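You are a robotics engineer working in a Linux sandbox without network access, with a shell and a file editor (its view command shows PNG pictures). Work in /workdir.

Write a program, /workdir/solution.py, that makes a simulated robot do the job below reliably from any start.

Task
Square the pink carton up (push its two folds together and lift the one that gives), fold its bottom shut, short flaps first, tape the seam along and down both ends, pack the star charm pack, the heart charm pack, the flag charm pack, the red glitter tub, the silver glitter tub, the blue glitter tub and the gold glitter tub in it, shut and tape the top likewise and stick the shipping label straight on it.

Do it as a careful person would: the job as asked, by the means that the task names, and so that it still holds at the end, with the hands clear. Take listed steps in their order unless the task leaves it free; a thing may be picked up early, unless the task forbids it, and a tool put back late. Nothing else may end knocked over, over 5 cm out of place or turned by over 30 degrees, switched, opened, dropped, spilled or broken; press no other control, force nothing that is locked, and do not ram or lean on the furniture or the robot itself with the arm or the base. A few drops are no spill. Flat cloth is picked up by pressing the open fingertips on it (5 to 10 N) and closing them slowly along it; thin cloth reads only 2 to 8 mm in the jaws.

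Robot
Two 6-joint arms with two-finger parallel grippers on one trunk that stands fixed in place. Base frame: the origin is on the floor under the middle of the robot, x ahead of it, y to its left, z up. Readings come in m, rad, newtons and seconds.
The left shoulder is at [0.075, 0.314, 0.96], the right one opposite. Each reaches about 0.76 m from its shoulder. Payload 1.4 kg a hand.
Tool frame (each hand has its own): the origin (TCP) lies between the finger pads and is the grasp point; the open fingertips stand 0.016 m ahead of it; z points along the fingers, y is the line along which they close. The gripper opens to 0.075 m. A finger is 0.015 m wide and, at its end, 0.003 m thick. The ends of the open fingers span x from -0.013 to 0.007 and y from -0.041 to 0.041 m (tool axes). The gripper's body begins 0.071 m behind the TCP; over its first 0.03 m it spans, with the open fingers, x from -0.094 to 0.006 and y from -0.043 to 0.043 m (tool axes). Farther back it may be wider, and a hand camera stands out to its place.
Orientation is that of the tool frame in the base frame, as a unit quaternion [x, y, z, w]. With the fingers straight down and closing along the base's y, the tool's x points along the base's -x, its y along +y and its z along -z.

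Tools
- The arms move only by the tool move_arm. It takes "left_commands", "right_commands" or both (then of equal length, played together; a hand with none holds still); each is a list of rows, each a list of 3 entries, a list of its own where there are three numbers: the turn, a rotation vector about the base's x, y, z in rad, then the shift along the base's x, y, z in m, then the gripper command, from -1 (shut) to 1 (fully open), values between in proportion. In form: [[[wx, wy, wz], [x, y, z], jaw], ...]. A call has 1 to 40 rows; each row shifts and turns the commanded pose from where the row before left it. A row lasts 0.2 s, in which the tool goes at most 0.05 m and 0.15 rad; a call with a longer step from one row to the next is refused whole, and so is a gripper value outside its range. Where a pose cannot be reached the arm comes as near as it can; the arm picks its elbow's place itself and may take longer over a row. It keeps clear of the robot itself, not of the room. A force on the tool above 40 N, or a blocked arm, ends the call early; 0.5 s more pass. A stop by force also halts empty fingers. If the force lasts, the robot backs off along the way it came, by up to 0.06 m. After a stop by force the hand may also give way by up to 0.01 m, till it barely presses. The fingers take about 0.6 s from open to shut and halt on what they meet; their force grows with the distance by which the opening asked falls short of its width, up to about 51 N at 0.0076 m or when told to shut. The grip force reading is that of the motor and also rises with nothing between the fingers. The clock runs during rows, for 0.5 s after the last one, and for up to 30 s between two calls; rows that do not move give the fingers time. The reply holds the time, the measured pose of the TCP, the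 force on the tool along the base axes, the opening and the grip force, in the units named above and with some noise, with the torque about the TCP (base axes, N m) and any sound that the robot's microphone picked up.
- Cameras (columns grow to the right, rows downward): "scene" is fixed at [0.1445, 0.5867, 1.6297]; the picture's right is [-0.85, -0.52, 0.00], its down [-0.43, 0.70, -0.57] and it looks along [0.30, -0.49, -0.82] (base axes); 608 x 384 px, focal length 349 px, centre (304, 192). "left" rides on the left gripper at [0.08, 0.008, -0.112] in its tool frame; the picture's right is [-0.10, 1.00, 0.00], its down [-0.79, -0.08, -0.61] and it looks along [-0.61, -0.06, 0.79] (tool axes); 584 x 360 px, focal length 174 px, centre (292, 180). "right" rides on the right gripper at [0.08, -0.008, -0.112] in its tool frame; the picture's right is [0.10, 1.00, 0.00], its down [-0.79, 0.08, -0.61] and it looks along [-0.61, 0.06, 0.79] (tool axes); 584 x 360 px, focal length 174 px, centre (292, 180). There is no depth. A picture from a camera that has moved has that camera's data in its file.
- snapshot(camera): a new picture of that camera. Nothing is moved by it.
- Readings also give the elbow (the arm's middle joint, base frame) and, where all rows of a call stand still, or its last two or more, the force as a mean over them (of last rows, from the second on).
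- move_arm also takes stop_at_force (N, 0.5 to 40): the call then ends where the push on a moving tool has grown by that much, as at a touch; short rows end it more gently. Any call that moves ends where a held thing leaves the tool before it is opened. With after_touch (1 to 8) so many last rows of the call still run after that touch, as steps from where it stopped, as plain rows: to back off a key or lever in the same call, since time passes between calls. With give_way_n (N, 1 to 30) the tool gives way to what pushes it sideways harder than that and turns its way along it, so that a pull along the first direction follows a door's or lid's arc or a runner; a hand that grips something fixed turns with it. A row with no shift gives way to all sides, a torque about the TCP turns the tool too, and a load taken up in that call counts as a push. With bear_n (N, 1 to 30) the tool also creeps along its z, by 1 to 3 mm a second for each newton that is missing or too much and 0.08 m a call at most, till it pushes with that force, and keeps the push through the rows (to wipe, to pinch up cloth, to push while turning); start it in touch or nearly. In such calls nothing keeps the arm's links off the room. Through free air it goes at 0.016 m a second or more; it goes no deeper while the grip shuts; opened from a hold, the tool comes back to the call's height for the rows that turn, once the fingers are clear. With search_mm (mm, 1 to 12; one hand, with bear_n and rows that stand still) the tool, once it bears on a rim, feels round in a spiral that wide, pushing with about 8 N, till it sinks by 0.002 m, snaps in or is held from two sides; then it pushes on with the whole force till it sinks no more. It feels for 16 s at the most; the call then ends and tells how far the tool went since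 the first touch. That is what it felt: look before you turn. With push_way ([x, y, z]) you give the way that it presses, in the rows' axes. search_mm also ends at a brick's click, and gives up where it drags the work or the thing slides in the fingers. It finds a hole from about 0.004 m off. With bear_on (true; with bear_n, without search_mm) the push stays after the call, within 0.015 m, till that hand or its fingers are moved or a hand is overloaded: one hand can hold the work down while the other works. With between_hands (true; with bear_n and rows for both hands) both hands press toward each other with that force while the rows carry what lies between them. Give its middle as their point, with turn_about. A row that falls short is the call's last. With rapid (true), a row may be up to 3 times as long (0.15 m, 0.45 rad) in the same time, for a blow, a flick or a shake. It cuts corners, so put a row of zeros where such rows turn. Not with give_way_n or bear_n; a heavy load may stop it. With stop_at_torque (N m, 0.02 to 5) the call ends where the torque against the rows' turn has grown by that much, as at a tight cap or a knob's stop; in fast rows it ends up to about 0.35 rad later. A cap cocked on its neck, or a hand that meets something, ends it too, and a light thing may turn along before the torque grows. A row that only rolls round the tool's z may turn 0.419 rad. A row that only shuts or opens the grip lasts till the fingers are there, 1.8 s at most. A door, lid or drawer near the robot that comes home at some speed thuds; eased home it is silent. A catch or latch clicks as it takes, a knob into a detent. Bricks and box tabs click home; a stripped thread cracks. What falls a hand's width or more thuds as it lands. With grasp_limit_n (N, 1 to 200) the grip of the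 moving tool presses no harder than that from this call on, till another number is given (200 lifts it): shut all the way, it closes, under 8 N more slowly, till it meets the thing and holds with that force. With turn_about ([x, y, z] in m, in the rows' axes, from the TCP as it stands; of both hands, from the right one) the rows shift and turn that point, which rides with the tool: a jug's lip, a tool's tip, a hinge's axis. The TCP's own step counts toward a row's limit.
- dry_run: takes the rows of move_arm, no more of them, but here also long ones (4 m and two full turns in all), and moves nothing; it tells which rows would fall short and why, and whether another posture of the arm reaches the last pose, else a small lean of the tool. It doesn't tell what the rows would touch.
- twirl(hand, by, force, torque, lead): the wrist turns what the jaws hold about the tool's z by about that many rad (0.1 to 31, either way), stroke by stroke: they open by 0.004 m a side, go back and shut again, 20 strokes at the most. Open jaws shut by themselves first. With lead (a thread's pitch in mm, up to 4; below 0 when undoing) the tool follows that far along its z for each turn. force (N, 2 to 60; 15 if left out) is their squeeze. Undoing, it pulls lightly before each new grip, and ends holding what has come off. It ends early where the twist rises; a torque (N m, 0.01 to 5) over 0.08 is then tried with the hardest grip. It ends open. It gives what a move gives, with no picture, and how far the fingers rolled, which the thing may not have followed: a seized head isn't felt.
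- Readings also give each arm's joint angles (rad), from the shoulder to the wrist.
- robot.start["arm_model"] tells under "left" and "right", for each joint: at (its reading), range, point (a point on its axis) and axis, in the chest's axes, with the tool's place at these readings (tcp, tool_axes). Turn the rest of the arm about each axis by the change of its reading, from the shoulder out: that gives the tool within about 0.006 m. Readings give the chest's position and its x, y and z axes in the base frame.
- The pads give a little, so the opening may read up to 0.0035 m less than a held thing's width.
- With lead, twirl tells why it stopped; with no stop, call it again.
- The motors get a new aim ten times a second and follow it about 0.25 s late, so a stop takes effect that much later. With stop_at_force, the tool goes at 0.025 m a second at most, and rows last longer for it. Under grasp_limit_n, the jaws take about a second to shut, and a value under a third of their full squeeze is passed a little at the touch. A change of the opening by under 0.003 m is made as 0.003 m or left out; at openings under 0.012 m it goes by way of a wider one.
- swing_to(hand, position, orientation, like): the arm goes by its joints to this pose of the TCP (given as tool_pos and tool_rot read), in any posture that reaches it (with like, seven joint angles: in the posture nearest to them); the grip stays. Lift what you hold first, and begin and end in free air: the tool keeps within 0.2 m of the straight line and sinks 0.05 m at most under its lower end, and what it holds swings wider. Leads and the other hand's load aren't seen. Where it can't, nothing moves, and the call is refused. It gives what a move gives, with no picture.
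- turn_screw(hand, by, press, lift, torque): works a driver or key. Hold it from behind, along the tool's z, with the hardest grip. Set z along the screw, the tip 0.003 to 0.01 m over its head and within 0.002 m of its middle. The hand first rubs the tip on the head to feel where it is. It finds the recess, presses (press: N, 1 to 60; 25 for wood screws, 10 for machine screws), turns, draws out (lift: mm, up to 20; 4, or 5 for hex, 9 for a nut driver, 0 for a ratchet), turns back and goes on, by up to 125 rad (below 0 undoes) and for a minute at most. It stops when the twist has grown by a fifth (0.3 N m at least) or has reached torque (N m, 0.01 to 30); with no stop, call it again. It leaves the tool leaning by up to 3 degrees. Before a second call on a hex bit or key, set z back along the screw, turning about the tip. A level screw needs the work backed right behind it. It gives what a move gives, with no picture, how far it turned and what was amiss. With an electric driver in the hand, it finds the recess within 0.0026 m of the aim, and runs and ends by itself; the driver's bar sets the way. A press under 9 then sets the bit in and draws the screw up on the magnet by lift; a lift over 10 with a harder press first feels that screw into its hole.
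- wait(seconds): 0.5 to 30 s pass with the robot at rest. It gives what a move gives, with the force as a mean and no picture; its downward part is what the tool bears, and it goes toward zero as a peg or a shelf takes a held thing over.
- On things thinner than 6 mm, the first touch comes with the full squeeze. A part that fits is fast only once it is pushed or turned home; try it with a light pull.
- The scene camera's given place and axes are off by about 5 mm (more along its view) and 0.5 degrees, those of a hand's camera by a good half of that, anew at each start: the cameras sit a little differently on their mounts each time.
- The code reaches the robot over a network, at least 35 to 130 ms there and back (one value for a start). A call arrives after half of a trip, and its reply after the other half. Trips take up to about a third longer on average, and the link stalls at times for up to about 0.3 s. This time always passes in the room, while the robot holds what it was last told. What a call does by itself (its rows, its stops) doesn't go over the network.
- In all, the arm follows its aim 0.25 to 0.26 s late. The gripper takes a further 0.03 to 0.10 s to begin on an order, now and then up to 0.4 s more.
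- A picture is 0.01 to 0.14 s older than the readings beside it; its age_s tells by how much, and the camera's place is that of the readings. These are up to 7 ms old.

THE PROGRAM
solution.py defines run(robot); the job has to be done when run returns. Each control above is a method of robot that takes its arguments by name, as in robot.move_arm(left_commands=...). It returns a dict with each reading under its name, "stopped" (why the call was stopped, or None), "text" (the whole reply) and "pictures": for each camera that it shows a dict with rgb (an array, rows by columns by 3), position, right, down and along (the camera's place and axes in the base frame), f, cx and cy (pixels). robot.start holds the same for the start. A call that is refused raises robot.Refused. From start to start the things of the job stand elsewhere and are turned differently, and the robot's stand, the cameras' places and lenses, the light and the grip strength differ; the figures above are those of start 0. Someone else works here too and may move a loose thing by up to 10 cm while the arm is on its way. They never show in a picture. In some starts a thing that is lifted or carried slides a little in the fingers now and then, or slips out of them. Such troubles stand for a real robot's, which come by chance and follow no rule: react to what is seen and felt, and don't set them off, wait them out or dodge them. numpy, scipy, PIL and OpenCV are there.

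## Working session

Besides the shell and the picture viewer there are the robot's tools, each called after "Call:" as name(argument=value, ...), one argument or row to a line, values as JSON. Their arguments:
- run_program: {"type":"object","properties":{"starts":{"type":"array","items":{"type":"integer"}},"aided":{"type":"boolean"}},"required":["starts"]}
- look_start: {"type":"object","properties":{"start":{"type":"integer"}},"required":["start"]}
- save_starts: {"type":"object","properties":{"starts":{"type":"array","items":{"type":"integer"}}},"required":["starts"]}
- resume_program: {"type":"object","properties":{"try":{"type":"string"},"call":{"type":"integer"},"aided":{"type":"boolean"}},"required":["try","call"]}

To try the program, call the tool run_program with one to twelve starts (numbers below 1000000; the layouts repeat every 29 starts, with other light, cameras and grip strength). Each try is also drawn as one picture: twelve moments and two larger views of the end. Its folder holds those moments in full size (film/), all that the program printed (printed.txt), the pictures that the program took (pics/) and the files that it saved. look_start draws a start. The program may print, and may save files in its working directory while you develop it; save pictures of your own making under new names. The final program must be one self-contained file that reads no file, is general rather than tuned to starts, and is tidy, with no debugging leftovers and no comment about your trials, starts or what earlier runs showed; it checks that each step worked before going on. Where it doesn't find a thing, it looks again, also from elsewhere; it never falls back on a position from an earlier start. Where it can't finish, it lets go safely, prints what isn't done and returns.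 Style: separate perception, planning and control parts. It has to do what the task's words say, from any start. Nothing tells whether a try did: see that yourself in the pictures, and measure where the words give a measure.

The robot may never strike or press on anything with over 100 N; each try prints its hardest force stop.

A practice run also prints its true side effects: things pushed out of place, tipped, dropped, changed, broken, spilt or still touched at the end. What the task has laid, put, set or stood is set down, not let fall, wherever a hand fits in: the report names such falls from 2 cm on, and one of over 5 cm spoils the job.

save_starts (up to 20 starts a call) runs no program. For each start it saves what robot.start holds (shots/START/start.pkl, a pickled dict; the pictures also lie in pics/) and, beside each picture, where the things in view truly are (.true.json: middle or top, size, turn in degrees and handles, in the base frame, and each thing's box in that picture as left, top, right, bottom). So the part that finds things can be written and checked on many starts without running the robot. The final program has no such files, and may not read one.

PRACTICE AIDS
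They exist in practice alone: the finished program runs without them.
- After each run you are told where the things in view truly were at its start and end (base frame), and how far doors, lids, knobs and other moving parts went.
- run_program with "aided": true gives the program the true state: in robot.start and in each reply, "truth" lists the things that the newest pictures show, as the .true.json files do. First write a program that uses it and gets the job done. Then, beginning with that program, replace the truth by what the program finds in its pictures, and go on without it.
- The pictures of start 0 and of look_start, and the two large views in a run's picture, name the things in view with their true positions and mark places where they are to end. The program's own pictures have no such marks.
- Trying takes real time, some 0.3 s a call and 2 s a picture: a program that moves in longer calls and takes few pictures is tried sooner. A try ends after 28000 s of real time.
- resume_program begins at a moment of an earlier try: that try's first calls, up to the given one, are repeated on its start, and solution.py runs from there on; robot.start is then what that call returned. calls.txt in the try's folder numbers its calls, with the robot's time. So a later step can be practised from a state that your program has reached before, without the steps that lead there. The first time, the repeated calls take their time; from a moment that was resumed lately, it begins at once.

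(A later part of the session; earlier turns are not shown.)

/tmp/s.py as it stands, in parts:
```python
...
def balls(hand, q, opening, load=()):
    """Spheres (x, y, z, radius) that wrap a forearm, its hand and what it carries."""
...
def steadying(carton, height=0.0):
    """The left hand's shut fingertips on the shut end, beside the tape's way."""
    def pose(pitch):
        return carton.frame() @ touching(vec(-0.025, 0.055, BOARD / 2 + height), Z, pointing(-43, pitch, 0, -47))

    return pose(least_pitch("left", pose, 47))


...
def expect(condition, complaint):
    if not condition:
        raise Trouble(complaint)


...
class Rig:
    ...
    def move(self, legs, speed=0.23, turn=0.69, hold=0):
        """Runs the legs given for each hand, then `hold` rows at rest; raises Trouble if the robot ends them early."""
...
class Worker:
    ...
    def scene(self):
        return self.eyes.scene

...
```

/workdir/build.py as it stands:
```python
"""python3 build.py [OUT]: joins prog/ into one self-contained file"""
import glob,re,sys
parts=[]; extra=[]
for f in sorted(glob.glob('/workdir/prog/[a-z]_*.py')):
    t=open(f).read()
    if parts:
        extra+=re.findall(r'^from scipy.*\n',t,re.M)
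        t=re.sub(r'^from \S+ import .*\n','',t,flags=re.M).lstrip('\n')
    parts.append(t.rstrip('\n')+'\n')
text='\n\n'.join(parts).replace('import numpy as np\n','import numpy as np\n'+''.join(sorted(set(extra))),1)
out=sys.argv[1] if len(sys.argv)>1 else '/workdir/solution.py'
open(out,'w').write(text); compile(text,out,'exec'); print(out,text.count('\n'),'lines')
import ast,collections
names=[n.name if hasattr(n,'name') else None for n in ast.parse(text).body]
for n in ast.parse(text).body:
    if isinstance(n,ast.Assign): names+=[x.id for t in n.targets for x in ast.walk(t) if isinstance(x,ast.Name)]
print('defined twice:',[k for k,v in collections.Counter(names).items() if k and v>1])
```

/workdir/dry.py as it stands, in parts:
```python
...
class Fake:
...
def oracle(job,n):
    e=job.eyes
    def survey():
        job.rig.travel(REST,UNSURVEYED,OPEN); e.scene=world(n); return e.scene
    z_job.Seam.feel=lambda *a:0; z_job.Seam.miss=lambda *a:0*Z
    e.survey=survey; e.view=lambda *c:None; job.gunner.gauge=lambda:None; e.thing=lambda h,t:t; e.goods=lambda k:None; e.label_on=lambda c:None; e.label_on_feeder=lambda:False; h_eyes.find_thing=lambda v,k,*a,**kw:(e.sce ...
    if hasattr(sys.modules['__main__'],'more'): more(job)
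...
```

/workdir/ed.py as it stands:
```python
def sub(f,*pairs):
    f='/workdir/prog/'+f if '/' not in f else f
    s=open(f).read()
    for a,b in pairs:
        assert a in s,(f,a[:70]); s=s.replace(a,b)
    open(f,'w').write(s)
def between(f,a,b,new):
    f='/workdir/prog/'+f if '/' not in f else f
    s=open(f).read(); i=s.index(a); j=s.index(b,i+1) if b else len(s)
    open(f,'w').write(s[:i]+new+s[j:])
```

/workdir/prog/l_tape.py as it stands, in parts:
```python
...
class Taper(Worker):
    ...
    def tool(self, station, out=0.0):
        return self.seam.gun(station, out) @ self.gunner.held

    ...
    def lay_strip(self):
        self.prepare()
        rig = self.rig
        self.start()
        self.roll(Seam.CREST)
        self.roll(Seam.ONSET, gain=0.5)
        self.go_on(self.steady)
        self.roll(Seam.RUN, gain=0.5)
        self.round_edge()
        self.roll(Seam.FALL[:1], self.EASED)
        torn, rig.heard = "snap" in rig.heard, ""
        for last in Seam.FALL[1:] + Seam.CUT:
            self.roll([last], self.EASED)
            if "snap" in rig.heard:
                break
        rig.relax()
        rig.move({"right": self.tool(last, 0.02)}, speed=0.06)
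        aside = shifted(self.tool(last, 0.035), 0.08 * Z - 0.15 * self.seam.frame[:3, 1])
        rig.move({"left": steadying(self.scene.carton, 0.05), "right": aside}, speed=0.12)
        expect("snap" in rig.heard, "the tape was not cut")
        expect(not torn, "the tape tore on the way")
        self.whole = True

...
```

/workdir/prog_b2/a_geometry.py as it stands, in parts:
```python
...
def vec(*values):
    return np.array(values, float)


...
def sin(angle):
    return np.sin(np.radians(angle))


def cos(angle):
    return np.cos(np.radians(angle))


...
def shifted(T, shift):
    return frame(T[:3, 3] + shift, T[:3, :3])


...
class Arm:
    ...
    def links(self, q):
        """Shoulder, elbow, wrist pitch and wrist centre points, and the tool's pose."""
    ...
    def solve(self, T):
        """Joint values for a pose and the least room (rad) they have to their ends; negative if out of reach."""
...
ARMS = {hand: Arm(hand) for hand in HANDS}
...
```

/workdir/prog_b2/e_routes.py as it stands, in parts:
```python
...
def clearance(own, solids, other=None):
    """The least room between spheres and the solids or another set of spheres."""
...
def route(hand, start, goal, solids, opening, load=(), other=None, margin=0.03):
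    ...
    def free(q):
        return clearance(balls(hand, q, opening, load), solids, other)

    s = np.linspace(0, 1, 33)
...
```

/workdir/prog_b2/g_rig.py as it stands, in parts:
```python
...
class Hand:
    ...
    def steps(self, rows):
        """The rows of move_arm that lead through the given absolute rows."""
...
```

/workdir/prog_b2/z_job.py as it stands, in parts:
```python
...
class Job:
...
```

```bash
cd /workdir && cat > /tmp/t.py <<'EOF'
import sys; sys.path.insert(0,'/workdir'); N=int(sys.argv[1]); sys.argv=['x']
from dry import *
import g_rig
r0=g_rig.route
def route(name,a,b,solids,opening,load,other):
    legs,free=r0(name,a,b,solids,opening,load,other)
    st=[f.name for f in traceback.extract_stack()][-5:-2]
    if 'tape' in step and name=='right':
        print(name,a[:3,3],'->',b[:3,3],len(legs),round(free,3),st, ARMS[name].solve(a)[0],ARMS[name].solve(b)[0])
        if st[0]=='tape' and st[1]=='put':
            for T in legs[::3]: print('   ',T[:3,3],*ARMS[name].solve(T))
    return legs,free
g_rig.route=route
r=Fake(N); job=r.job=Job(r); oracle(job,N)
for step,f in job.steps()[:9]: f()
print(job.gunner.berth, job.gunner.home)
EOF
OMP_NUM_THREADS=1 python3 /tmp/t.py 18; OMP_NUM_THREADS=1 python3 /tmp/t.py 19 | grep -v '^   '; sed -n '/^class Arm/,/^class Bias/p' prog/a_geometry.py
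```

```text
right [ 0.343 -0.272  1.073] -> [ 0.444 -0.535  0.833] 10 -0.004 ['carry_to', 'take', 'go'] [-0.044 -0.211  1.692  1.184  1.173 -0.644] [-0.55   0.723  1.413  0.786  1.425 -0.578]
right [ 0.449 -0.535  0.803] -> [ 0.456 -0.54   0.803] 5 -0.002 ['carry_to', 'put', 'go'] [-0.544  0.783  1.435  0.704  1.427 -0.572] [-0.546  0.847  1.313  0.874  1.332 -1.144]
right [ 0.452 -0.543  0.833] -> [ 0.448 -0.545  0.833] 26 -0.002 ['take_for_taping', 'take', 'go'] [-0.556  0.8    1.273  0.964  1.33  -1.154] [-0.818  0.753  1.553  0.761  1.087  1.731]
right [ 0.456 -0.54   0.803] -> [ 0.565 -0.277  1.119] 38 -0.002 ['lay_strip', 'prepare', 'go'] [-0.797  0.815  1.576  0.664  1.089  1.755] [-0.111  0.265  1.313  0.598  0.916 -0.713]
right [ 0.222 -0.147  1.142] -> [ 0.456 -0.54   0.803] 33 0.028 ['tape', 'put', 'go'] [ 1.08  -0.802  1.999  0.881  1.977 -0.136] [-0.797  0.815  1.576  0.664  1.089  1.755]
    [ 0.211 -0.168  1.164] [ 1.08  -0.924  1.999  0.881  1.977 -0.136] 0.6120956850138107
    [ 0.177 -0.233  1.21 ] [-2.104 -0.603  2.055  3.205  1.185  3.048] -1.6687911355270395
    [ 0.204 -0.212  1.221] [ 0.727 -1.06   1.919  0.841  1.81   0.219] 0.475858465681789
    [ 0.259 -0.201  1.22 ] [ 0.446 -0.847  1.856  0.808  1.677  0.502] 0.6893339126550928
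    [ 0.324 -0.215  1.208] [ 0.196 -0.639  1.8    0.779  1.559  0.755] 0.7568420711477115
    [ 0.386 -0.254  1.188] [-0.033 -0.439  1.748  0.753  1.45   0.986] 0.7833256214691657
    [ 0.437 -0.315  1.16 ] [-0.245 -0.245  1.7    0.728  1.35   1.199] 0.8077750326271853
    [ 0.47  -0.392  1.123] [-0.443 -0.053  1.656  0.705  1.257  1.398] 0.6605714140811632
    [ 0.482 -0.476  1.075] [-0.627  0.143  1.614  0.684  1.169  1.584] 0.47458061529052964
    [ 0.475 -0.555  1.003] [-0.788  0.367  1.578  0.666  1.093  1.746] 0.31275496582499995
    [ 0.471 -0.555  0.882] [-0.797  0.636  1.576  0.664  1.089  1.755] 0.3037521862865664
right [ 0.448 -0.545  0.833] -> [ 0.343 -0.272  1.068] 27 -0.002 ['<module>', 'tape', 'carton'] [-0.818  0.753  1.553  0.761  1.087  1.731] [-0.044 -0.217  1.718  1.164  1.173 -0.644]
[[ 0.819 -0.574  0.     0.491]
 [ 0.574  0.819  0.    -0.495]
 [ 0.     0.     1.     0.769]
 [ 0.     0.     0.     1.   ]] [[ 0.999 -0.043  0.     0.503]
 [ 0.043  0.999  0.    -0.516]
 [-0.    -0.     1.     0.769]
 [ 0.     0.     0.     1.   ]]
right [ 0.387 -0.272  1.073] -> [ 0.355 -0.722  0.833] 30 -0.003 ['take_for_taping', 'take', 'go'] [-0.037 -0.051  1.555  1.158  1.176 -0.637] [-1.185  0.929  1.227  0.874  1.094  1.809]
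right [ 0.364 -0.72   0.803] -> [ 0.609 -0.277  1.119] 39 -0.002 ['lay_strip', 'prepare', 'go'] [-1.166  0.985  1.247  0.788  1.096  1.831] [-0.1    0.462  1.04   0.669  0.925 -0.705]
right [ 0.266 -0.147  1.142] -> [ 0.364 -0.72   0.803] 34 -0.002 ['tape', 'put', 'go'] [ 0.772 -0.725  2.001  0.763  1.704 -0.286] [-1.166  0.985  1.247  0.788  1.096  1.831]
right [ 0.355 -0.722  0.833] -> [ 0.387 -0.272  1.068] 30 -0.003 ['<module>', 'tape', 'carton'] [-1.185  0.929  1.227  0.874  1.094  1.809] [-0.037 -0.056  1.581  1.138  1.176 -0.637]
[[ 0.985 -0.174  0.     0.415]
 [ 0.174  0.985  0.    -0.694]
 [ 0.     0.     1.     0.769]
 [ 0.     0.     0.     1.   ]] [[ 0.996 -0.092  0.     0.532]
 [ 0.092  0.996 -0.    -0.579]
 [-0.     0.     1.     0.769]
 [ 0.     0.     0.     1.   ]]
class Arm:
    """Closed-form kinematics of one arm; joint values as the robot reads them, without the fixed third."""

    LOW = vec(-2.583, -1.536, 0.035, -1.536, 0.035, -2.059)
    HIGH = vec(3.019, 2.059, 3.054, 1.536, 3.107, 2.059)
    UPPER, FORE, FORE_TILT = 0.264, np.hypot(0.245, 0.06), np.arctan2(0.06, 0.245)
    WRIST, TCP = 0.074, vec(0.044, 0.0, 0.1663)
    STIFFNESS = vec(320, 320, 320, 16, 14, 10.5)
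    FLEX = vec(0, 0, 0, 0.009, 0.011, 0.018)
    EFFORT = vec(7, 7, 7, 2.2, 1.8, 0.8)
    AHEAD = np.array([[0.0, 0, 1], [0, 1, 0], [-1, 0, 0]])

    def __init__(self, hand):
        self.sign = -SIDE[hand]
        self.base = vec(0.06, 0.3 * SIDE[hand], 0.96)

    def links(self, q):
        """Shoulder, elbow, wrist pitch and wrist centre points, and the tool's pose."""
        R = matrix(Z * self.sign * q[0])
        shoulder = self.base + R @ (0.02 * X)
        R = R @ matrix(Y * q[1])
        elbow = shoulder + R @ (self.UPPER * Z)
        R = R @ matrix(Y * (q[2] - np.pi / 2))
        pitch = elbow + R @ vec(0.245, 0, 0.06)
        R = R @ matrix(Y * q[3])
        centre = pitch + R @ (self.WRIST * X)
        R = R @ matrix(Z * self.sign * (np.pi / 2 - q[4])) @ matrix(X * self.sign * q[5]) @ self.AHEAD
        return shoulder, elbow, pitch, centre, frame(centre + R @ self.TCP, R)

    def pose(self, q):
        return self.links(q)[-1]

    def jacobian(self, q):
        shoulder, elbow, pitch, centre, T = self.links(q)
        level = vec(-np.sin(self.sign * q[0]), np.cos(q[0]), 0)
        wrist = np.cross(level, unit(centre - pitch))
        pivots = np.array([self.base, shoulder, elbow, pitch, centre, centre])
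        turns = np.array([self.sign * Z, level, level, level, self.sign * wrist, self.sign * T[:3, 2]])
        return np.hstack([np.cross(turns, T[:3, 3] - pivots), turns]).T

    def torques(self, q, point, force):
        """The joint torques of a force at a point of the tool."""
        return self.jacobian(q).T @ np.r_[force, np.cross(self.pose(q)[:3, :3] @ point, force)]

    def sag(self, q):
        """How far the wrist bends under the hand's own weight, unseen by the motors."""
        return self.FLEX * self.torques(q, vec(-0.03, 0, -0.09), -9.5 * Z)

    def solve(self, T):
        """Joint values for a pose and the least room (rad) they have to their ends; negative if out of reach."""
        R = T[:3, :3]
        w = T[:3, 3] - R @ self.TCP - self.base
        heading = np.arctan2(w[1], w[0])
        M = matrix(-heading * Z) @ R @ self.AHEAD.T
        pitch = np.arctan2(-M[2, 0], M[0, 0])
        yaw = np.arcsin(min(1.0, max(-1.0, M[1, 0])))
        roll = np.arctan2(-M[1, 2], M[1, 1])
        if pitch < -np.pi / 2:
            pitch += 2 * np.pi
        r = np.hypot(w[0], w[1]) - 0.02 - self.WRIST * np.cos(pitch)
        h = w[2] + self.WRIST * np.sin(pitch)
        cosine = (r * r + h * h - self.UPPER ** 2 - self.FORE ** 2) / (2 * self.UPPER * self.FORE)
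        bend = np.arccos(min(1.0, max(-1.0, cosine)))
        q2 = np.arctan2(r, h) - np.arctan2(self.FORE * np.sin(bend), self.UPPER + self.FORE * np.cos(bend))
        q3 = bend + self.FORE_TILT
        q = vec(self.sign * heading, q2, q3, pitch - q2 - q3 + np.pi / 2, np.pi / 2 - self.sign * yaw, self.sign * roll)
        room = min((q - self.LOW).min(), (self.HIGH - q).min(), bend - 0.1)
        return q, (room if cosine < 1 else 0.9 - cosine)

    def displaced(self, T, change):
        """The pose that the tool has when the joints differ by this much from those that give T."""
        q = self.solve(T)[0]
        return self.pose(q + change) @ inv(self.pose(q)) @ T


ARMS = {hand: Arm(hand) for hand in HANDS}


@dataclass
class Bias:
```

```bash
cd /workdir && cat > /tmp/e.py <<'EOF'
import sys; sys.path.insert(0,'/workdir')
from ed import *
between('l_tape.py','        aside = shifted','        expect("snap" in rig.heard, "the tape was not cut")','''        above = shifted(self.tool(last, 0.03), 0.09 * Z)
        rig.move({"left": steadying(self.scene.carton, 0.05), "right": [above, shifted(above, vec(0, -0.13, 0.02))]}, speed=0.15)
''')
sub('e_routes.py',('''        return clearance(balls(hand, q, opening, load), solids, other)
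''','''        return min(clearance(balls(hand, q, opening, load), solids, other), arm.outreach(q) - 0.02)
'''))
sub('a_geometry.py',('''    def jacobian(self, q):''','''    def outreach(self, q):
        """How far the wrist is in front of the first joint's axis, over which that joint would have to spin round."""
        return (self.links(q)[3] - self.base) @ vec(np.cos(q[0]), np.sin(self.sign * q[0]), 0)

    def jacobian(self, q):'''))
EOF
python3 /tmp/e.py; (OMP_NUM_THREADS=1 python3 dry.py 4 28 7 10 > /tmp/a.txt &); OMP_NUM_THREADS=1 python3 dry.py 18 19 0 8| grep -v 'arms -0.00[89]@fold_short\|0.012@peel'; sleep 8; cat /tmp/a.txt| grep -v 'arms -0.00[89]@fold_short\|0.012@peel'
```

```text
18
shfrsbg
t=885 cpu=38
   square the carton up: things -0.004@square:52
   fold the bottom's long flaps: arms 0.009@fold_long_flaps:168
   tape the bottom: things -0.007@let_go:34
   tape the top: things -0.007@let_go:34, arms 0.011@lay_strip:121
19
shfrsbg
t=1017 cpu=40
   tape the bottom: things -0.007@let_go:34
   tape the top: things -0.007@let_go:34
0
shfrsbg
t=929 cpu=35
   fold the bottom's long flaps: arms 0.009@fold_long_flaps:168
   tape the bottom: things -0.007@let_go:34
   tape the top: things -0.007@let_go:34, arms 0.011@lay_strip:121
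8
shfrsbg
t=1007 cpu=68
   tape the bottom: things -0.007@let_go:34
   pack 4 of the goods: clutter -0.003@descend:24/l10
   tape the top: things -0.007@let_go:34
4
shfrsbg
t=905 cpu=40
   make room: clutter 0.004@descend:25/l11
   fold the bottom's long flaps: arms 0.009@fold_long_flaps:168
   tape the bottom: things -0.007@let_go:34, arms 0.012@lay_strip:121
   lay the carton on its side: clutter 0.003@close:21/l7
   pack 5 of the goods: carton 0.006@take:59/r14
   start the top's first long flap: clutter -0.003@start_long_flap:149/l20
   tape the top: things -0.007@let_go:34, arms 0.011@lay_strip:121
28
shfrsbg
t=1000 cpu=40
   square the carton up: things -0.005@square:44
   fold the bottom's long flaps: arms 0.009@fold_long_flaps:168
   tape the bottom: things -0.007@let_go:34
   pack 3 of the goods: clutter -0.000@descend:23/l10
   tape the top: things -0.007@let_go:34, arms 0.011@lay_strip:121
7
shfrsbg
t=907 cpu=38
   square the carton up: things -0.012@square:52
   fold the bottom's long flaps: arms 0.009@fold_long_flaps:168
   tape the bottom: things -0.007@let_go:34, arms 0.012@lay_strip:121
   lay the carton on its side: clutter 0.003@close:21/l7
   pack 3 of the goods: clutter 0.004@grip:28/l15
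   start the top's first long flap: clutter -0.003@start_long_flap:149/l20
   tape the top: things -0.007@let_go:34, arms 0.011@lay_strip:121
10
shfrsbg
t=938 cpu=40
   tape the bottom: things -0.007@let_go:34
   tape the top: things -0.007@let_go:34
```

```bash
cd /workdir && rm -rf prog_b2; cp -r prog prog_b2; python3 build.py /tmp/s.py; cat solution.py
```

```text
/tmp/s.py 2821 lines
defined twice: []
import sys; sys.path.insert(0,'/workdir')
from dev import *
def run(robot): Dev(robot,verbose=('',),peek=('tape','long flap','lay the carton','label','square'),limit=1450).run()
```

Call:
run_program(
  starts=[0,1,6,7,8,14,18,19,20,22,24,28],
  aided=true,
)

```text
start 0: the program ran to its end; ended at 1406 s after 1318 calls; force stops 2, the hardest at 43 N; side effects: none; picture: runs/059_start0/film.png
truly, at the start (base frame, m): pink carton middle [0.515, -0.09, 0.742], turned -95.0 degrees; star charm pack middle [0.421, 0.162, 0.753], turned 93.0 degrees; pink carton inside top [0.47, -0.086, 0.818], turned -95.0 degrees; heart charm pack middle [0.429, 0.275, 0.753], turned 112.0 degrees; flag charm pack middle [0.509, 0.08, 0.753], turned -77.0 degrees; red glitter tub middle [0.516, 0.288, 0.758], turned 105.0 degrees; silver glitter tub middle [0.386, 0.087, 0.758], turned -147.0 degrees; blue glitter tub middle [0.54, 0.2, 0.758], turned -71.0 degrees; gold glitter tub middle [0.627, 0.279, 0.758], turned 29.0 degrees; shipping label middle [0.621, 0.141, 0.815], turned -70.0 degrees; pink carton left bottom flap middle [0.433, -0.048, 0.748], turned to 0.0 degrees (shut 90.0, open 0.0); pink carton front bottom flap middle [0.426, -0.083, 0.742], turned to 0.0 degrees (shut 90.0, open 0.0); pink carton back bottom flap middle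 [0.414, -0.232, 0.751], turned to 0.0 degrees (shut 90.0, open 0.0); ball of twine middle [0.45, 0.4, 0.775], turned 40.0 degrees; pink carton left wall middle [0.518, -0.055, 0.748], turned to 2.0 degrees (shut 90.0, open 0.0); pink carton back wall middle [0.503, -0.239, 0.751], turned to 178.0 degrees (shut 90.0, open 0.0)
truly, at the end (base frame, m): pink carton middle [0.492, -0.1, 0.792], turned -42.0 degrees; shipping label middle [0.469, -0.121, 0.845], turned -132.0 degrees; ball of twine middle [0.45, 0.4, 0.775], turned 40.0 degrees; blue tape gun middle [0.471, -0.425, 0.769], turned 11.0 degrees; pink carton back wall middle [0.393, -0.217, 0.792], turned to 92.2 degrees (shut 90.0, open 0.0); pink carton back top flap middle [0.419, -0.189, 0.843], turned to 90.3 degrees (shut 90.0, open 0.0); pink carton left top flap middle [0.389, -0.108, 0.839], turned to 90.0 degrees (shut 90.0, open 0.0); pink carton front top flap middle [0.467, -0.128, 0.843], turned to 90.3 degrees (shut 90.0, open 0.0); pen pot middle [0.44, -0.695, 0.789], turned 0.0 degrees; pink carton left wall middle [0.36, -0.084, 0.792], turned to 87.8 degrees (shut 90.0, open 0.0); ball of twine middle [0.66, 0.37, 0.775], turned 0.0 degrees
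truly, parts that move: pink carton left bottom flap turns from 90 (shut) to 0 (open) degrees: 0 at the start, 0 to 131.2 on the way, 89.7 at the end; pink carton front bottom flap turns from 90 (shut) to 0 (open) degrees: 0 at the start, -11.6 to 90.3 on the way, 90 at the end; pink carton back bottom flap turns from 90 (shut) to 0 (open) degrees: 0 at the start, -40.2 to 90.3 on the way, 90 at the end; pink carton left wall turns from 90 (shut) to 0 (open) degrees: 2 at the start, 2 to 135 on the way, 87.8 at the end; pink carton back wall turns from 90 (shut) to 0 (open) degrees: 178 at the start, 45 to 178 on the way, 92.2 at the end; pink carton back top flap turns from 90 (shut) to 0 (open) degrees: 0 at the start, -40.3 to 90.3 on the way, 90.3 at the end; pink carton left top flap turns from 90 (shut) to 0 (open) degrees: 0 at the start, -51.1 to 119.2 on the way, 90 at the end; pink carton front top flap turns from 90 (shut) to 0 (open) degrees: 0 at the start, -3.3 to 90.3 on the way, 90.3 at the end
                                                                                                                                                                                                                                                                                                                                                                                                                                                                                                                                                                                                                                                                                                                                                                                                                                                                                                                                                                                                                                                                                                                                                                                                                                                                                                                                                                                                                              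                                                                                                                                                                                                                                                                                                                                                                                                                                                                                                                                                                                                                                                                                                                                                                                                                                                                                                                                                                                                                                                                                                                                                                    .

start 1: the program ran to its end; ended at 345 s after 271 calls; force stops 0; side effects: none; picture: runs/059_start1/film.png
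truly, at the start (base frame, m): pink carton middle [0.525, -0.235, 0.742], turned -90.0 degrees; star charm pack middle [0.551, 0.022, 0.753], turned -45.0 degrees; pink carton inside top [0.48, -0.235, 0.818], turned -90.0 degrees; heart charm pack middle [0.452, 0.105, 0.753], turned -179.0 degrees; flag charm pack middle [0.584, -0.068, 0.753], turned -123.0 degrees; red glitter tub middle [0.475, -0.04, 0.758], turned -147.0 degrees; silver glitter tub middle [0.383, 0.018, 0.758], turned -151.0 degrees; blue glitter tub middle [0.621, 0.154, 0.758], turned -69.0 degrees; gold glitter tub middle [0.391, 0.099, 0.758], turned -2.0 degrees; shipping label middle [0.673, 0.02, 0.815], turned -90.0 degrees; pink carton left bottom flap middle [0.44, -0.2, 0.748], turned to 0.0 degrees (shut 90.0, open 0.0); pink carton front bottom flap middle [0.436, -0.235, 0.742], turned to 0.0 degrees (shut 90.0, open 0.0); pink carton left wall middle [0.525, -0.2, 0.748], turned to 2.0 degrees (shut 90.0, open 0.0); ball of twine middle [0.5, 0.25, 0.775], turned 40.0 degrees; pink carton back bottom flap middle [0.436, -0.385, 0.751], turned to 0.0 degrees (shut 90.0, open 0.0); pink carton left top flap middle [0.61, -0.2, 0.748], turned to 0.0 degrees (shut 90.0, open 0.0)
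truly, at the end (base frame, m): pink carton middle [0.596, -0.143, 0.866], turned 143.0 degrees; star charm pack middle [0.55, 0.093, 0.753], turned -45.0 degrees; pink carton inside top [0.55, -0.204, 0.911], turned 143.0 degrees; heart charm pack middle [0.452, 0.105, 0.753], turned -179.0 degrees; flag charm pack middle [0.406, 0.271, 0.753], turned -123.0 degrees; red glitter tub middle [0.425, 0.182, 0.758], turned -102.0 degrees; silver glitter tub middle [0.383, 0.018, 0.758], turned -151.0 degrees; blue glitter tub middle [0.621, 0.154, 0.758], turned -69.0 degrees; gold glitter tub middle [0.391, 0.099, 0.758], turned -2.0 degrees; shipping label middle [0.673, 0.02, 0.815], turned -90.0 degrees; pink carton back bottom flap middle [0.498, -0.274, 0.954], turned to -16.6 degrees (shut 90.0, open 0.0); pink carton back wall middle [0.504, -0.266, 0.866], turned to 89.9 degrees (shut 90.0, open 0.0); pink carton back top flap middle [0.504, -0.265, 0.778], turned to 0.5 degrees (shut 90.0, open 0.0); pink carton right bottom flap middle [0.491, -0.159, 0.922], turned to 76.3 degrees (shut 90.0, open 0.0); ball of twine middle [0.5, 0.25, 0.775], turned 40.0 degrees; pink carton right wall middle [0.461, -0.137, 0.866], turned to 90.1 degrees (shut 90.0, open 0.0)
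truly, parts that move: pink carton left bottom flap turns from 90 (shut) to 0 (open) degrees: 0 at the start, 0 to 131.8 on the way, 74.2 at the end; pink carton front bottom flap turns from 90 (shut) to 0 (open) degrees: 0 at the start, -7.6 to 27.4 on the way, 10.6 at the end; pink carton left wall turns from 90 (shut) to 0 (open) degrees: 2 at the start, 2 to 135.1 on the way, 87.4 at the end; pink carton back bottom flap turns from 90 (shut) to 0 (open) degrees: 0 at the start, -39.4 to 0 on the way, -16.6 at the end; pink carton left top flap turns from 90 (shut) to 0 (open) degrees: 0 at the start, 0 to 0 on the way, 0 at the end; pink carton back wall turns from 90 (shut) to 0 (open) degrees: 178 at the start, 45 to 178 on the way, 89.9 at the end; pink carton back top flap turns from 90 (shut) to 0 (open) degrees: 0 at the start, 0 to 0.5 on the way, 0.5 at the end; pink carton front top flap turns from 90 (shut) to 0 (open) degrees: 0 at the start, 0 to 0 on the way, 0 at the end
                                                                                                                                                                                                                                                                                                                                                                                                                                                                                                                                                                                                                                                                                                                                                                                                                                                                                                                                                                                                                                                                                                                                                                                                                                                                                                                                                                                                                                                   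                                                                                                                                                                                                                                                                                                                                                                                                                                                                                                                                                                                                                                                                                                                                                                                                                                                                                                                                                                                                                                                                                                                                               .

start 6: the program ran to its end; ended at 214 s after 173 calls; force stops 0; side effects: none; picture: runs/059_start6/film.png
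truly, at the start (base frame, m): pink carton middle [0.425, -0.185, 0.742], turned -90.0 degrees; star charm pack middle [0.478, 0.131, 0.753], turned -69.0 degrees; pink carton inside top [0.38, -0.185, 0.818], turned -90.0 degrees; heart charm pack middle [0.355, 0.06, 0.753], turned -59.0 degrees; flag charm pack middle [0.457, -0.022, 0.753], turned -179.0 degrees; red glitter tub middle [0.265, -0.044, 0.758], turned -135.0 degrees; silver glitter tub middle [0.473, 0.048, 0.758], turned -3.0 degrees; blue glitter tub middle [0.278, 0.086, 0.758], turned 88.0 degrees; gold glitter tub middle [0.552, 0.169, 0.758], turned 70.0 degrees; shipping label middle [0.573, 0.07, 0.815], turned -90.0 degrees; pink carton left bottom flap middle [0.34, -0.15, 0.748], turned to 0.0 degrees (shut 90.0, open 0.0); pink carton front bottom flap middle [0.336, -0.185, 0.742], turned to 0.0 degrees (shut 90.0, open 0.0); pink carton left wall middle [0.425, -0.15, 0.748], turned to 2.0 degrees (shut 90.0, open 0.0); pink carton back bottom flap middle [0.336, -0.335, 0.751], turned to 0.0 degrees (shut 90.0, open 0.0); pink carton left top flap middle [0.51, -0.15, 0.748], turned to 0.0 degrees (shut 90.0, open 0.0); pink carton back wall middle [0.425, -0.335, 0.751], turned to 178.0 degrees (shut 90.0, open 0.0)
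truly, at the end (base frame, m): pink carton middle [0.419, -0.122, 0.742], turned -88.0 degrees; star charm pack middle [0.478, 0.131, 0.753], turned -69.0 degrees; pink carton inside top [0.375, -0.123, 0.818], turned -88.0 degrees; heart charm pack middle [0.39, 0.112, 0.753], turned -59.0 degrees; flag charm pack middle [0.515, 0.261, 0.753], turned 169.0 degrees; red glitter tub middle [0.449, 0.206, 0.758], turned -135.0 degrees; silver glitter tub middle [0.473, 0.048, 0.758], turned -3.0 degrees; gold glitter tub middle [0.552, 0.169, 0.758], turned 70.0 degrees; shipping label middle [0.573, 0.07, 0.815], turned -90.0 degrees; ball of twine middle [0.4, 0.3, 0.775], turned 40.0 degrees; pink carton back bottom flap middle [0.335, -0.275, 0.751], turned to 0.0 degrees (shut 90.0, open 0.0); pink carton back wall middle [0.424, -0.272, 0.751], turned to 178.0 degrees (shut 90.0, open 0.0); blue tape gun middle [0.315, -0.69, 0.769], turned 15.0 degrees; pink carton back top flap middle [0.513, -0.269, 0.751], turned to 0.0 degrees (shut 90.0, open 0.0); pink carton front bottom flap middle [0.33, -0.125, 0.742], turned to 0.0 degrees (shut 90.0, open 0.0); ball of twine middle [0.61, 0.27, 0.775], turned 0.0 degrees
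truly, parts that move: pink carton left bottom flap turns from 90 (shut) to 0 (open) degrees: 0 at the start, 0 to 0 on the way, 0 at the end; pink carton front bottom flap turns from 90 (shut) to 0 (open) degrees: 0 at the start, 0 to 0 on the way, 0 at the end; pink carton left wall turns from 90 (shut) to 0 (open) degrees: 2 at the start, 2 to 2 on the way, 2 at the end; pink carton back bottom flap turns from 90 (shut) to 0 (open) degrees: 0 at the start, 0 to 0 on the way, 0 at the end; pink carton left top flap turns from 90 (shut) to 0 (open) degrees: 0 at the start, 0 to 0 on the way, 0 at the end; pink carton back wall turns from 90 (shut) to 0 (open) degrees: 178 at the start, 178 to 178 on the way, 178 at the end; pink carton back top flap turns from 90 (shut) to 0 (open) degrees: 0 at the start, 0 to 0 on the way, 0 at the end; pink carton front top flap turns from 90 (shut) to 0 (open) degrees: 0 at the start, 0 to 0 on the way, 0 at the end
                                                                                                                                                                                                                                                                                                                                                                                                                                                                                                                                                                                                                                                                                                                                                                                                                                                                                                                                                                                                                                                                                                                                                                                                                                                                                                                                                                                                                                                                                      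                                                                                                                                                                                                                                                                                                                                                                                                                                                                                                                                                                                                                                                                                                                                                                                                                                                                                                                                                                                                                                                                                                            .

start 7: the program ran to its end; ended at 1317 s after 1161 calls; force stops 2, the hardest at 42 N; side effects: none; picture: runs/059_start7/film.png
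truly, at the start (base frame, m): star charm pack middle [0.508, 0.215, 0.753], turned 100.0 degrees; pink carton inside top [0.293, -0.275, 0.818], turned -75.0 degrees; heart charm pack middle [0.412, 0.144, 0.753], turned 86.0 degrees; flag charm pack middle [0.486, -0.038, 0.753], turned -72.0 degrees; red glitter tub middle [0.33, -0.01, 0.758], turned -74.0 degrees; silver glitter tub middle [0.517, -0.157, 0.758], turned -49.0 degrees; blue glitter tub middle [0.324, 0.059, 0.758], turned 174.0 degrees; gold glitter tub middle [0.39, -0.076, 0.758], turned -161.0 degrees; shipping label middle [0.571, 0.065, 0.815], turned -90.0 degrees; pink carton left wall middle [0.327, -0.23, 0.748], turned to 2.0 degrees (shut 90.0, open 0.0); pink carton left bottom flap middle [0.245, -0.251, 0.748], turned to 0.0 degrees (shut 90.0, open 0.0); pink carton left top flap middle [0.409, -0.209, 0.748], turned to 0.0 degrees (shut 90.0, open 0.0); ball of twine middle [0.4, 0.25, 0.775], turned 40.0 degrees; pink carton front bottom flap middle [0.25, -0.286, 0.742], turned to 0.0 degrees (shut 90.0, open 0.0); pink carton front top flap middle [0.422, -0.242, 0.742], turned to 0.0 degrees (shut 90.0, open 0.0); pink carton back wall middle [0.373, -0.409, 0.751], turned to 178.0 degrees (shut 90.0, open 0.0)
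truly, at the end (base frame, m): pink carton middle [0.488, -0.106, 0.793], turned -41.0 degrees; shipping label middle [0.467, -0.135, 0.845], turned -132.0 degrees; pink carton back wall middle [0.39, -0.224, 0.792], turned to 91.6 degrees (shut 90.0, open 0.0); pink carton back top flap middle [0.415, -0.196, 0.843], turned to 90.0 degrees (shut 90.0, open 0.0); ball of twine middle [0.4, 0.25, 0.775], turned 40.0 degrees; blue tape gun middle [0.438, -0.631, 0.769], turned 4.0 degrees; pink carton left top flap middle [0.384, -0.116, 0.839], turned to 89.7 degrees (shut 90.0, open 0.0); pink carton front top flap middle [0.463, -0.135, 0.843], turned to 89.8 degrees (shut 90.0, open 0.0); pink carton left wall middle [0.354, -0.092, 0.792], turned to 88.4 degrees (shut 90.0, open 0.0); carton leaflet middle [0.664, -0.268, 0.887], turned -93.0 degrees; ball of twine middle [0.61, 0.22, 0.775], turned 0.0 degrees
truly, parts that move: pink carton left wall turns from 90 (shut) to 0 (open) degrees: 2 at the start, 2 to 135.1 on the way, 88.4 at the end; pink carton left bottom flap turns from 90 (shut) to 0 (open) degrees: 0 at the start, 0 to 127.2 on the way, 89.7 at the end; pink carton left top flap turns from 90 (shut) to 0 (open) degrees: 0 at the start, -58.7 to 120.8 on the way, 89.7 at the end; pink carton front bottom flap turns from 90 (shut) to 0 (open) degrees: 0 at the start, -8.9 to 90.3 on the way, 89.8 at the end; pink carton front top flap turns from 90 (shut) to 0 (open) degrees: 0 at the start, -0.3 to 90.3 on the way, 89.8 at the end; pink carton back wall turns from 90 (shut) to 0 (open) degrees: 178 at the start, 45 to 178 on the way, 91.6 at the end; pink carton back bottom flap turns from 90 (shut) to 0 (open) degrees: 0 at the start, -38.2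 to 90.3 on the way, 89.9 at the end; pink carton right bottom flap turns from 90 (shut) to 0 (open) degrees: -0 at the start, -0 to 133.8 on the way, 89.7 at the end
                                                                                                                                                                                                                                                                                                                                                                                                                                                                                                                                                                                                                                                                                                                                                                                                                                                                                                                                                                                                                                                                                                                                                                                                                                                                                                                                                                                                                                                                                                                                                                                                                                                                                                                                                                                                                                                                                                                                                                                                                                                                                                                                                                                                                                                                                                                         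                                                                                                                                                                                                                                                                         .

start 8: the program ran to its end; ended at 338 s after 266 calls; force stops 0; side effects: none; picture: runs/059_start8/film.png
truly, at the start (base frame, m): pink carton middle [0.485, -0.244, 0.742], turned -83.0 degrees; star charm pack middle [0.453, -0.027, 0.753], turned 81.0 degrees; pink carton inside top [0.44, -0.249, 0.818], turned -83.0 degrees; heart charm pack middle [0.527, 0.122, 0.753], turned -2.0 degrees; flag charm pack middle [0.449, 0.213, 0.753], turned -73.0 degrees; red glitter tub middle [0.667, -0.004, 0.758], turned -106.0 degrees; silver glitter tub middle [0.541, 0.003, 0.758], turned -52.0 degrees; blue glitter tub middle [0.648, -0.092, 0.758], turned 79.0 degrees; gold glitter tub middle [0.613, 0.096, 0.758], turned 176.0 degrees; shipping label middle [0.744, 0.068, 0.815], turned -92.0 degrees; pink carton left bottom flap middle [0.396, -0.219, 0.748], turned to 0.0 degrees (shut 90.0, open 0.0); pink carton front bottom flap middle [0.397, -0.254, 0.742], turned to 0.0 degrees (shut 90.0, open 0.0); pink carton left wall middle [0.48, -0.209, 0.748], turned to 2.0 degrees (shut 90.0, open 0.0); pink carton back bottom flap middle [0.415, -0.403, 0.751], turned to 0.0 degrees (shut 90.0, open 0.0); pink carton left top flap middle [0.565, -0.198, 0.748], turned to 0.0 degrees (shut 90.0, open 0.0); pink carton right bottom flap middle [0.423, -0.438, 0.744], turned to -0.0 degrees (shut 90.0, open 0.0)
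truly, at the end (base frame, m): pink carton middle [0.451, -0.221, 0.896], turned 90.0 degrees; star charm pack middle [0.436, 0.109, 0.753], turned 81.0 degrees; flag charm pack middle [0.449, 0.213, 0.753], turned -73.0 degrees; silver glitter tub middle [0.602, 0.168, 0.758], turned -83.0 degrees; shipping label middle [0.744, 0.068, 0.815], turned -92.0 degrees; pink carton left bottom flap middle [0.39, -0.295, 0.821], turned to 69.8 degrees (shut 90.0, open 0.0); pink carton front bottom flap middle [0.362, -0.22, 0.894], turned to 5.6 degrees (shut 90.0, open 0.0); pink carton left wall middle [0.449, -0.331, 0.819], turned to 89.2 degrees (shut 90.0, open 0.0); pink carton left top flap middle [0.534, -0.332, 0.818], turned to -0.7 degrees (shut 90.0, open 0.0); pink carton back bottom flap middle [0.36, -0.218, 0.736], turned to -13.0 degrees (shut 90.0, open 0.0); pink carton front top flap middle [0.54, -0.221, 0.894], turned to 1.2 degrees (shut 90.0, open 0.0); pink carton back wall middle [0.448, -0.219, 0.743], turned to 90.8 degrees (shut 90.0, open 0.0); pink carton right bottom flap middle [0.365, -0.107, 0.821], turned to -1.3 degrees (shut 90.0, open 0.0); ball of twine middle [0.55, 0.25, 0.775], turned 40.0 degrees; pink carton right wall middle [0.45, -0.108, 0.819], turned to 89.2 degrees (shut 90.0, open 0.0); pink carton right top flap middle [0.52, -0.078, 0.819], turned to -52.2 degrees (shut 90.0, open 0.0)
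truly, parts that move: pink carton left bottom flap turns from 90 (shut) to 0 (open) degrees: 0 at the start, 0 to 136.5 on the way, 69.8 at the end; pink carton front bottom flap turns from 90 (shut) to 0 (open) degrees: 0 at the start, -6 to 24.6 on the way, 5.6 at the end; pink carton left wall turns from 90 (shut) to 0 (open) degrees: 2 at the start, 2 to 135.1 on the way, 89.2 at the end; pink carton back bottom flap turns from 90 (shut) to 0 (open) degrees: 0 at the start, -38.6 to 0 on the way, -13 at the end; pink carton left top flap turns from 90 (shut) to 0 (open) degrees: 0 at the start, -0.7 to 0 on the way, -0.7 at the end; pink carton right bottom flap turns from 90 (shut) to 0 (open) degrees: -0 at the start, -3.3 to 2.1 on the way, -1.3 at the end; pink carton back wall turns from 90 (shut) to 0 (open) degrees: 178 at the start, 45 to 178 on the way, 90.8 at the end; pink carton right wall turns from 90 (shut) to 0 (open) degrees: 2 at the start, 2 to 135.1 on the way, 89.2 at the end
                                                                                                                                                                                                                                                                                                                                                                                                                                                                                                                                                                                                                                                                                                                                                                                                                                                                                                                                                                                                                                                                                                                                                                                                                                                                                                                                                                                                                                      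                                                                                                                                                                                                                                                                                                                                                                                                                                                                                                                                                                                                                                                                                                                                                                                                                                                                                                                                                                                                                                                                                                                                                            .

start 14: the program ran to its end; ended at 1078 s after 916 calls; force stops 3, the hardest at 42 N; side effects: none; picture: runs/059_start14/film.png
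truly, at the start (base frame, m): pink carton middle [0.548, -0.272, 0.742], turned -103.0 degrees; star charm pack middle [0.614, 0.131, 0.753], turned 144.0 degrees; pink carton inside top [0.504, -0.262, 0.818], turned -103.0 degrees; heart charm pack middle [0.412, 0.081, 0.753], turned 31.0 degrees; flag charm pack middle [0.522, 0.068, 0.753], turned 42.0 degrees; red glitter tub middle [0.423, -0.049, 0.758], turned -1.0 degrees; silver glitter tub middle [0.614, -0.095, 0.758], turned -108.0 degrees; blue glitter tub middle [0.614, 0.002, 0.758], turned -165.0 degrees; gold glitter tub middle [0.497, -0.023, 0.758], turned 2.0 degrees; shipping label middle [0.695, 0.023, 0.815], turned -92.0 degrees; pink carton left bottom flap middle [0.473, -0.218, 0.748], turned to 0.0 degrees (shut 90.0, open 0.0); pink carton front bottom flap middle [0.461, -0.252, 0.742], turned to 0.0 degrees (shut 90.0, open 0.0); pink carton back bottom flap middle [0.426, -0.397, 0.751], turned to 0.0 degrees (shut 90.0, open 0.0); pink carton left wall middle [0.556, -0.238, 0.748], turned to 2.0 degrees (shut 90.0, open 0.0); pink carton right bottom flap middle [0.422, -0.433, 0.744], turned to -0.0 degrees (shut 90.0, open 0.0); pink carton back wall middle [0.513, -0.418, 0.751], turned to 178.0 degrees (shut 90.0, open 0.0)
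truly, at the end (base frame, m): pink carton middle [0.581, -0.145, 0.792], turned -81.0 degrees; star charm pack middle [0.542, -0.09, 0.76], turned -91.0 degrees; heart charm pack middle [0.553, -0.214, 0.76], turned -70.0 degrees; silver glitter tub middle [0.499, -0.241, 0.765], turned 154.0 degrees; shipping label middle [0.695, 0.023, 0.815], turned -92.0 degrees; pink carton back top flap middle [0.419, -0.172, 0.88], turned to -15.9 degrees (shut 90.0, open 0.0); pink carton right top flap middle [0.516, -0.235, 0.857], turned to 62.5 degrees (shut 90.0, open 0.0); pink carton right wall middle [0.522, -0.268, 0.792], turned to 89.1 degrees (shut 90.0, open 0.0); pink carton back wall middle [0.429, -0.17, 0.792], turned to 90.9 degrees (shut 90.0, open 0.0); blue tape gun middle [0.488, -0.638, 0.769], turned 32.0 degrees; ball of twine middle [0.5, 0.2, 0.775], turned 40.0 degrees; pink carton right bottom flap middle [0.516, -0.23, 0.745], turned to 89.7 degrees (shut 90.0, open 0.0); pink carton back bottom flap middle [0.467, -0.164, 0.742], turned to 90.0 degrees (shut 90.0, open 0.0); pink carton front top flap middle [0.581, -0.145, 0.881], turned to -0.1 degrees (shut 90.0, open 0.0); pink carton left top flap middle [0.494, -0.079, 0.859], turned to 58.5 degrees (shut 90.0, open 0.0)
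truly, parts that move: pink carton left bottom flap turns from 90 (shut) to 0 (open) degrees: 0 at the start, 0 to 133.7 on the way, 89.7 at the end; pink carton front bottom flap turns from 90 (shut) to 0 (open) degrees: 0 at the start, -9.3 to 90.3 on the way, 90.1 at the end; pink carton back bottom flap turns from 90 (shut) to 0 (open) degrees: 0 at the start, -38.8 to 90.3 on the way, 90 at the end; pink carton left wall turns from 90 (shut) to 0 (open) degrees: 2 at the start, 2 to 135 on the way, 89.1 at the end; pink carton right bottom flap turns from 90 (shut) to 0 (open) degrees: -0 at the start, -0 to 146.5 on the way, 89.7 at the end; pink carton back wall turns from 90 (shut) to 0 (open) degrees: 178 at the start, 45 to 178 on the way, 90.9 at the end; pink carton right wall turns from 90 (shut) to 0 (open) degrees: 2 at the start, 2 to 135 on the way, 89.1 at the end; pink carton left top flap turns from 90 (shut) to 0 (open) degrees: 0 at the start, -59.6 to 123.1 on the way, 58.5 at the end
                                                                                                                                                                                                                                                                                                                                                                                                                                                                                                                                                                                                                                                                                                                                                                                                                                                                                                                                                                                                                                                                                                                                                                                                                                                                                                                                                                                                                                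                                                                                                                                                                                                                                                                                                                                                                                                                                                                                                                                                                                                                                                                                                                                                                                                                                                                                                                                                                                                                                                                                                                                                                  .

start 18: the program ran to its end; ended at 156 s after 123 calls; force stops 2, the hardest at 44 N; side effects: none; picture: runs/059_start18/film.png
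truly, at the start (base frame, m): pink carton middle [0.405, -0.112, 0.742], turned -87.0 degrees; star charm pack middle [0.525, 0.22, 0.753], turned -68.0 degrees; pink carton inside top [0.36, -0.115, 0.818], turned -87.0 degrees; heart charm pack middle [0.604, 0.268, 0.753], turned -3.0 degrees; flag charm pack middle [0.523, 0.114, 0.753], turned -113.0 degrees; red glitter tub middle [0.372, 0.06, 0.758], turned -109.0 degrees; silver glitter tub middle [0.337, 0.155, 0.758], turned -97.0 degrees; blue glitter tub middle [0.434, 0.19, 0.758], turned 41.0 degrees; gold glitter tub middle [0.445, 0.117, 0.758], turned -51.0 degrees; shipping label middle [0.642, 0.135, 0.815], turned -107.0 degrees; pink carton left bottom flap middle [0.318, -0.082, 0.748], turned to 0.0 degrees (shut 90.0, open 0.0); pink carton front bottom flap middle [0.316, -0.117, 0.742], turned to 0.0 degrees (shut 90.0, open 0.0); pink carton left wall middle [0.403, -0.077, 0.748], turned to 2.0 degrees (shut 90.0, open 0.0); pink carton left top flap middle [0.487, -0.072, 0.748], turned to 0.0 degrees (shut 90.0, open 0.0); pink carton back bottom flap middle [0.325, -0.267, 0.751], turned to 0.0 degrees (shut 90.0, open 0.0); pink carton front top flap middle [0.493, -0.107, 0.742], turned to 0.0 degrees (shut 90.0, open 0.0)
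truly, at the end (base frame, m): pink carton middle [0.4, -0.093, 0.742], turned -85.0 degrees; star charm pack middle [0.525, 0.22, 0.753], turned -68.0 degrees; pink carton inside top [0.356, -0.097, 0.818], turned -85.0 degrees; heart charm pack middle [0.604, 0.268, 0.753], turned -3.0 degrees; flag charm pack middle [0.523, 0.114, 0.753], turned -113.0 degrees; red glitter tub middle [0.453, 0.275, 0.758], turned -110.0 degrees; silver glitter tub middle [0.337, 0.155, 0.758], turned -97.0 degrees; blue glitter tub middle [0.434, 0.19, 0.758], turned 41.0 degrees; gold glitter tub middle [0.445, 0.117, 0.758], turned -51.0 degrees; shipping label middle [0.642, 0.135, 0.815], turned -107.0 degrees; ball of twine middle [0.45, 0.4, 0.775], turned 40.0 degrees; pink carton back bottom flap middle [0.324, -0.25, 0.751], turned to 0.0 degrees (shut 90.0, open 0.0); pink carton back wall middle [0.412, -0.242, 0.751], turned to 178.0 degrees (shut 90.0, open 0.0); blue tape gun middle [0.504, -0.517, 0.769], turned 2.0 degrees; pink carton back top flap middle [0.501, -0.235, 0.751], turned to 0.0 degrees (shut 90.0, open 0.0); pen pot middle [0.44, -0.695, 0.789], turned 0.0 degrees
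truly, parts that move: pink carton left bottom flap turns from 90 (shut) to 0 (open) degrees: 0 at the start, 0 to 0 on the way, 0 at the end; pink carton front bottom flap turns from 90 (shut) to 0 (open) degrees: 0 at the start, 0 to 0 on the way, 0 at the end; pink carton left wall turns from 90 (shut) to 0 (open) degrees: 2 at the start, 2 to 2 on the way, 2 at the end; pink carton left top flap turns from 90 (shut) to 0 (open) degrees: 0 at the start, 0 to 0 on the way, 0 at the end; pink carton back bottom flap turns from 90 (shut) to 0 (open) degrees: 0 at the start, 0 to 0 on the way, 0 at the end; pink carton front top flap turns from 90 (shut) to 0 (open) degrees: 0 at the start, 0 to 0.1 on the way, 0.1 at the end; pink carton back wall turns from 90 (shut) to 0 (open) degrees: 178 at the start, 178 to 178 on the way, 178 at the end; pink carton back top flap turns from 90 (shut) to 0 (open) degrees: 0 at the start, 0 to 0 on the way, 0 at the end
                                                                                                                                                                                                                                                                                                                                                                                                                                                                                                                                                                                                                                                                                                                                                                                                                                                                                                                                                                                                                                                                                                                                                                                                                                                                                                                                                                                                                                                                                  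                                                                                                                                                                                                                                                                                                                                                                                                                                                                                                                                                                                                                                                                                                                                                                                                                                                                                                                                                                                                                                                                                                                .

start 19: the program ran to its end; ended at 1132 s after 993 calls; force stops 3, the hardest at 50 N; side effects: none; picture: runs/059_start19/film.png
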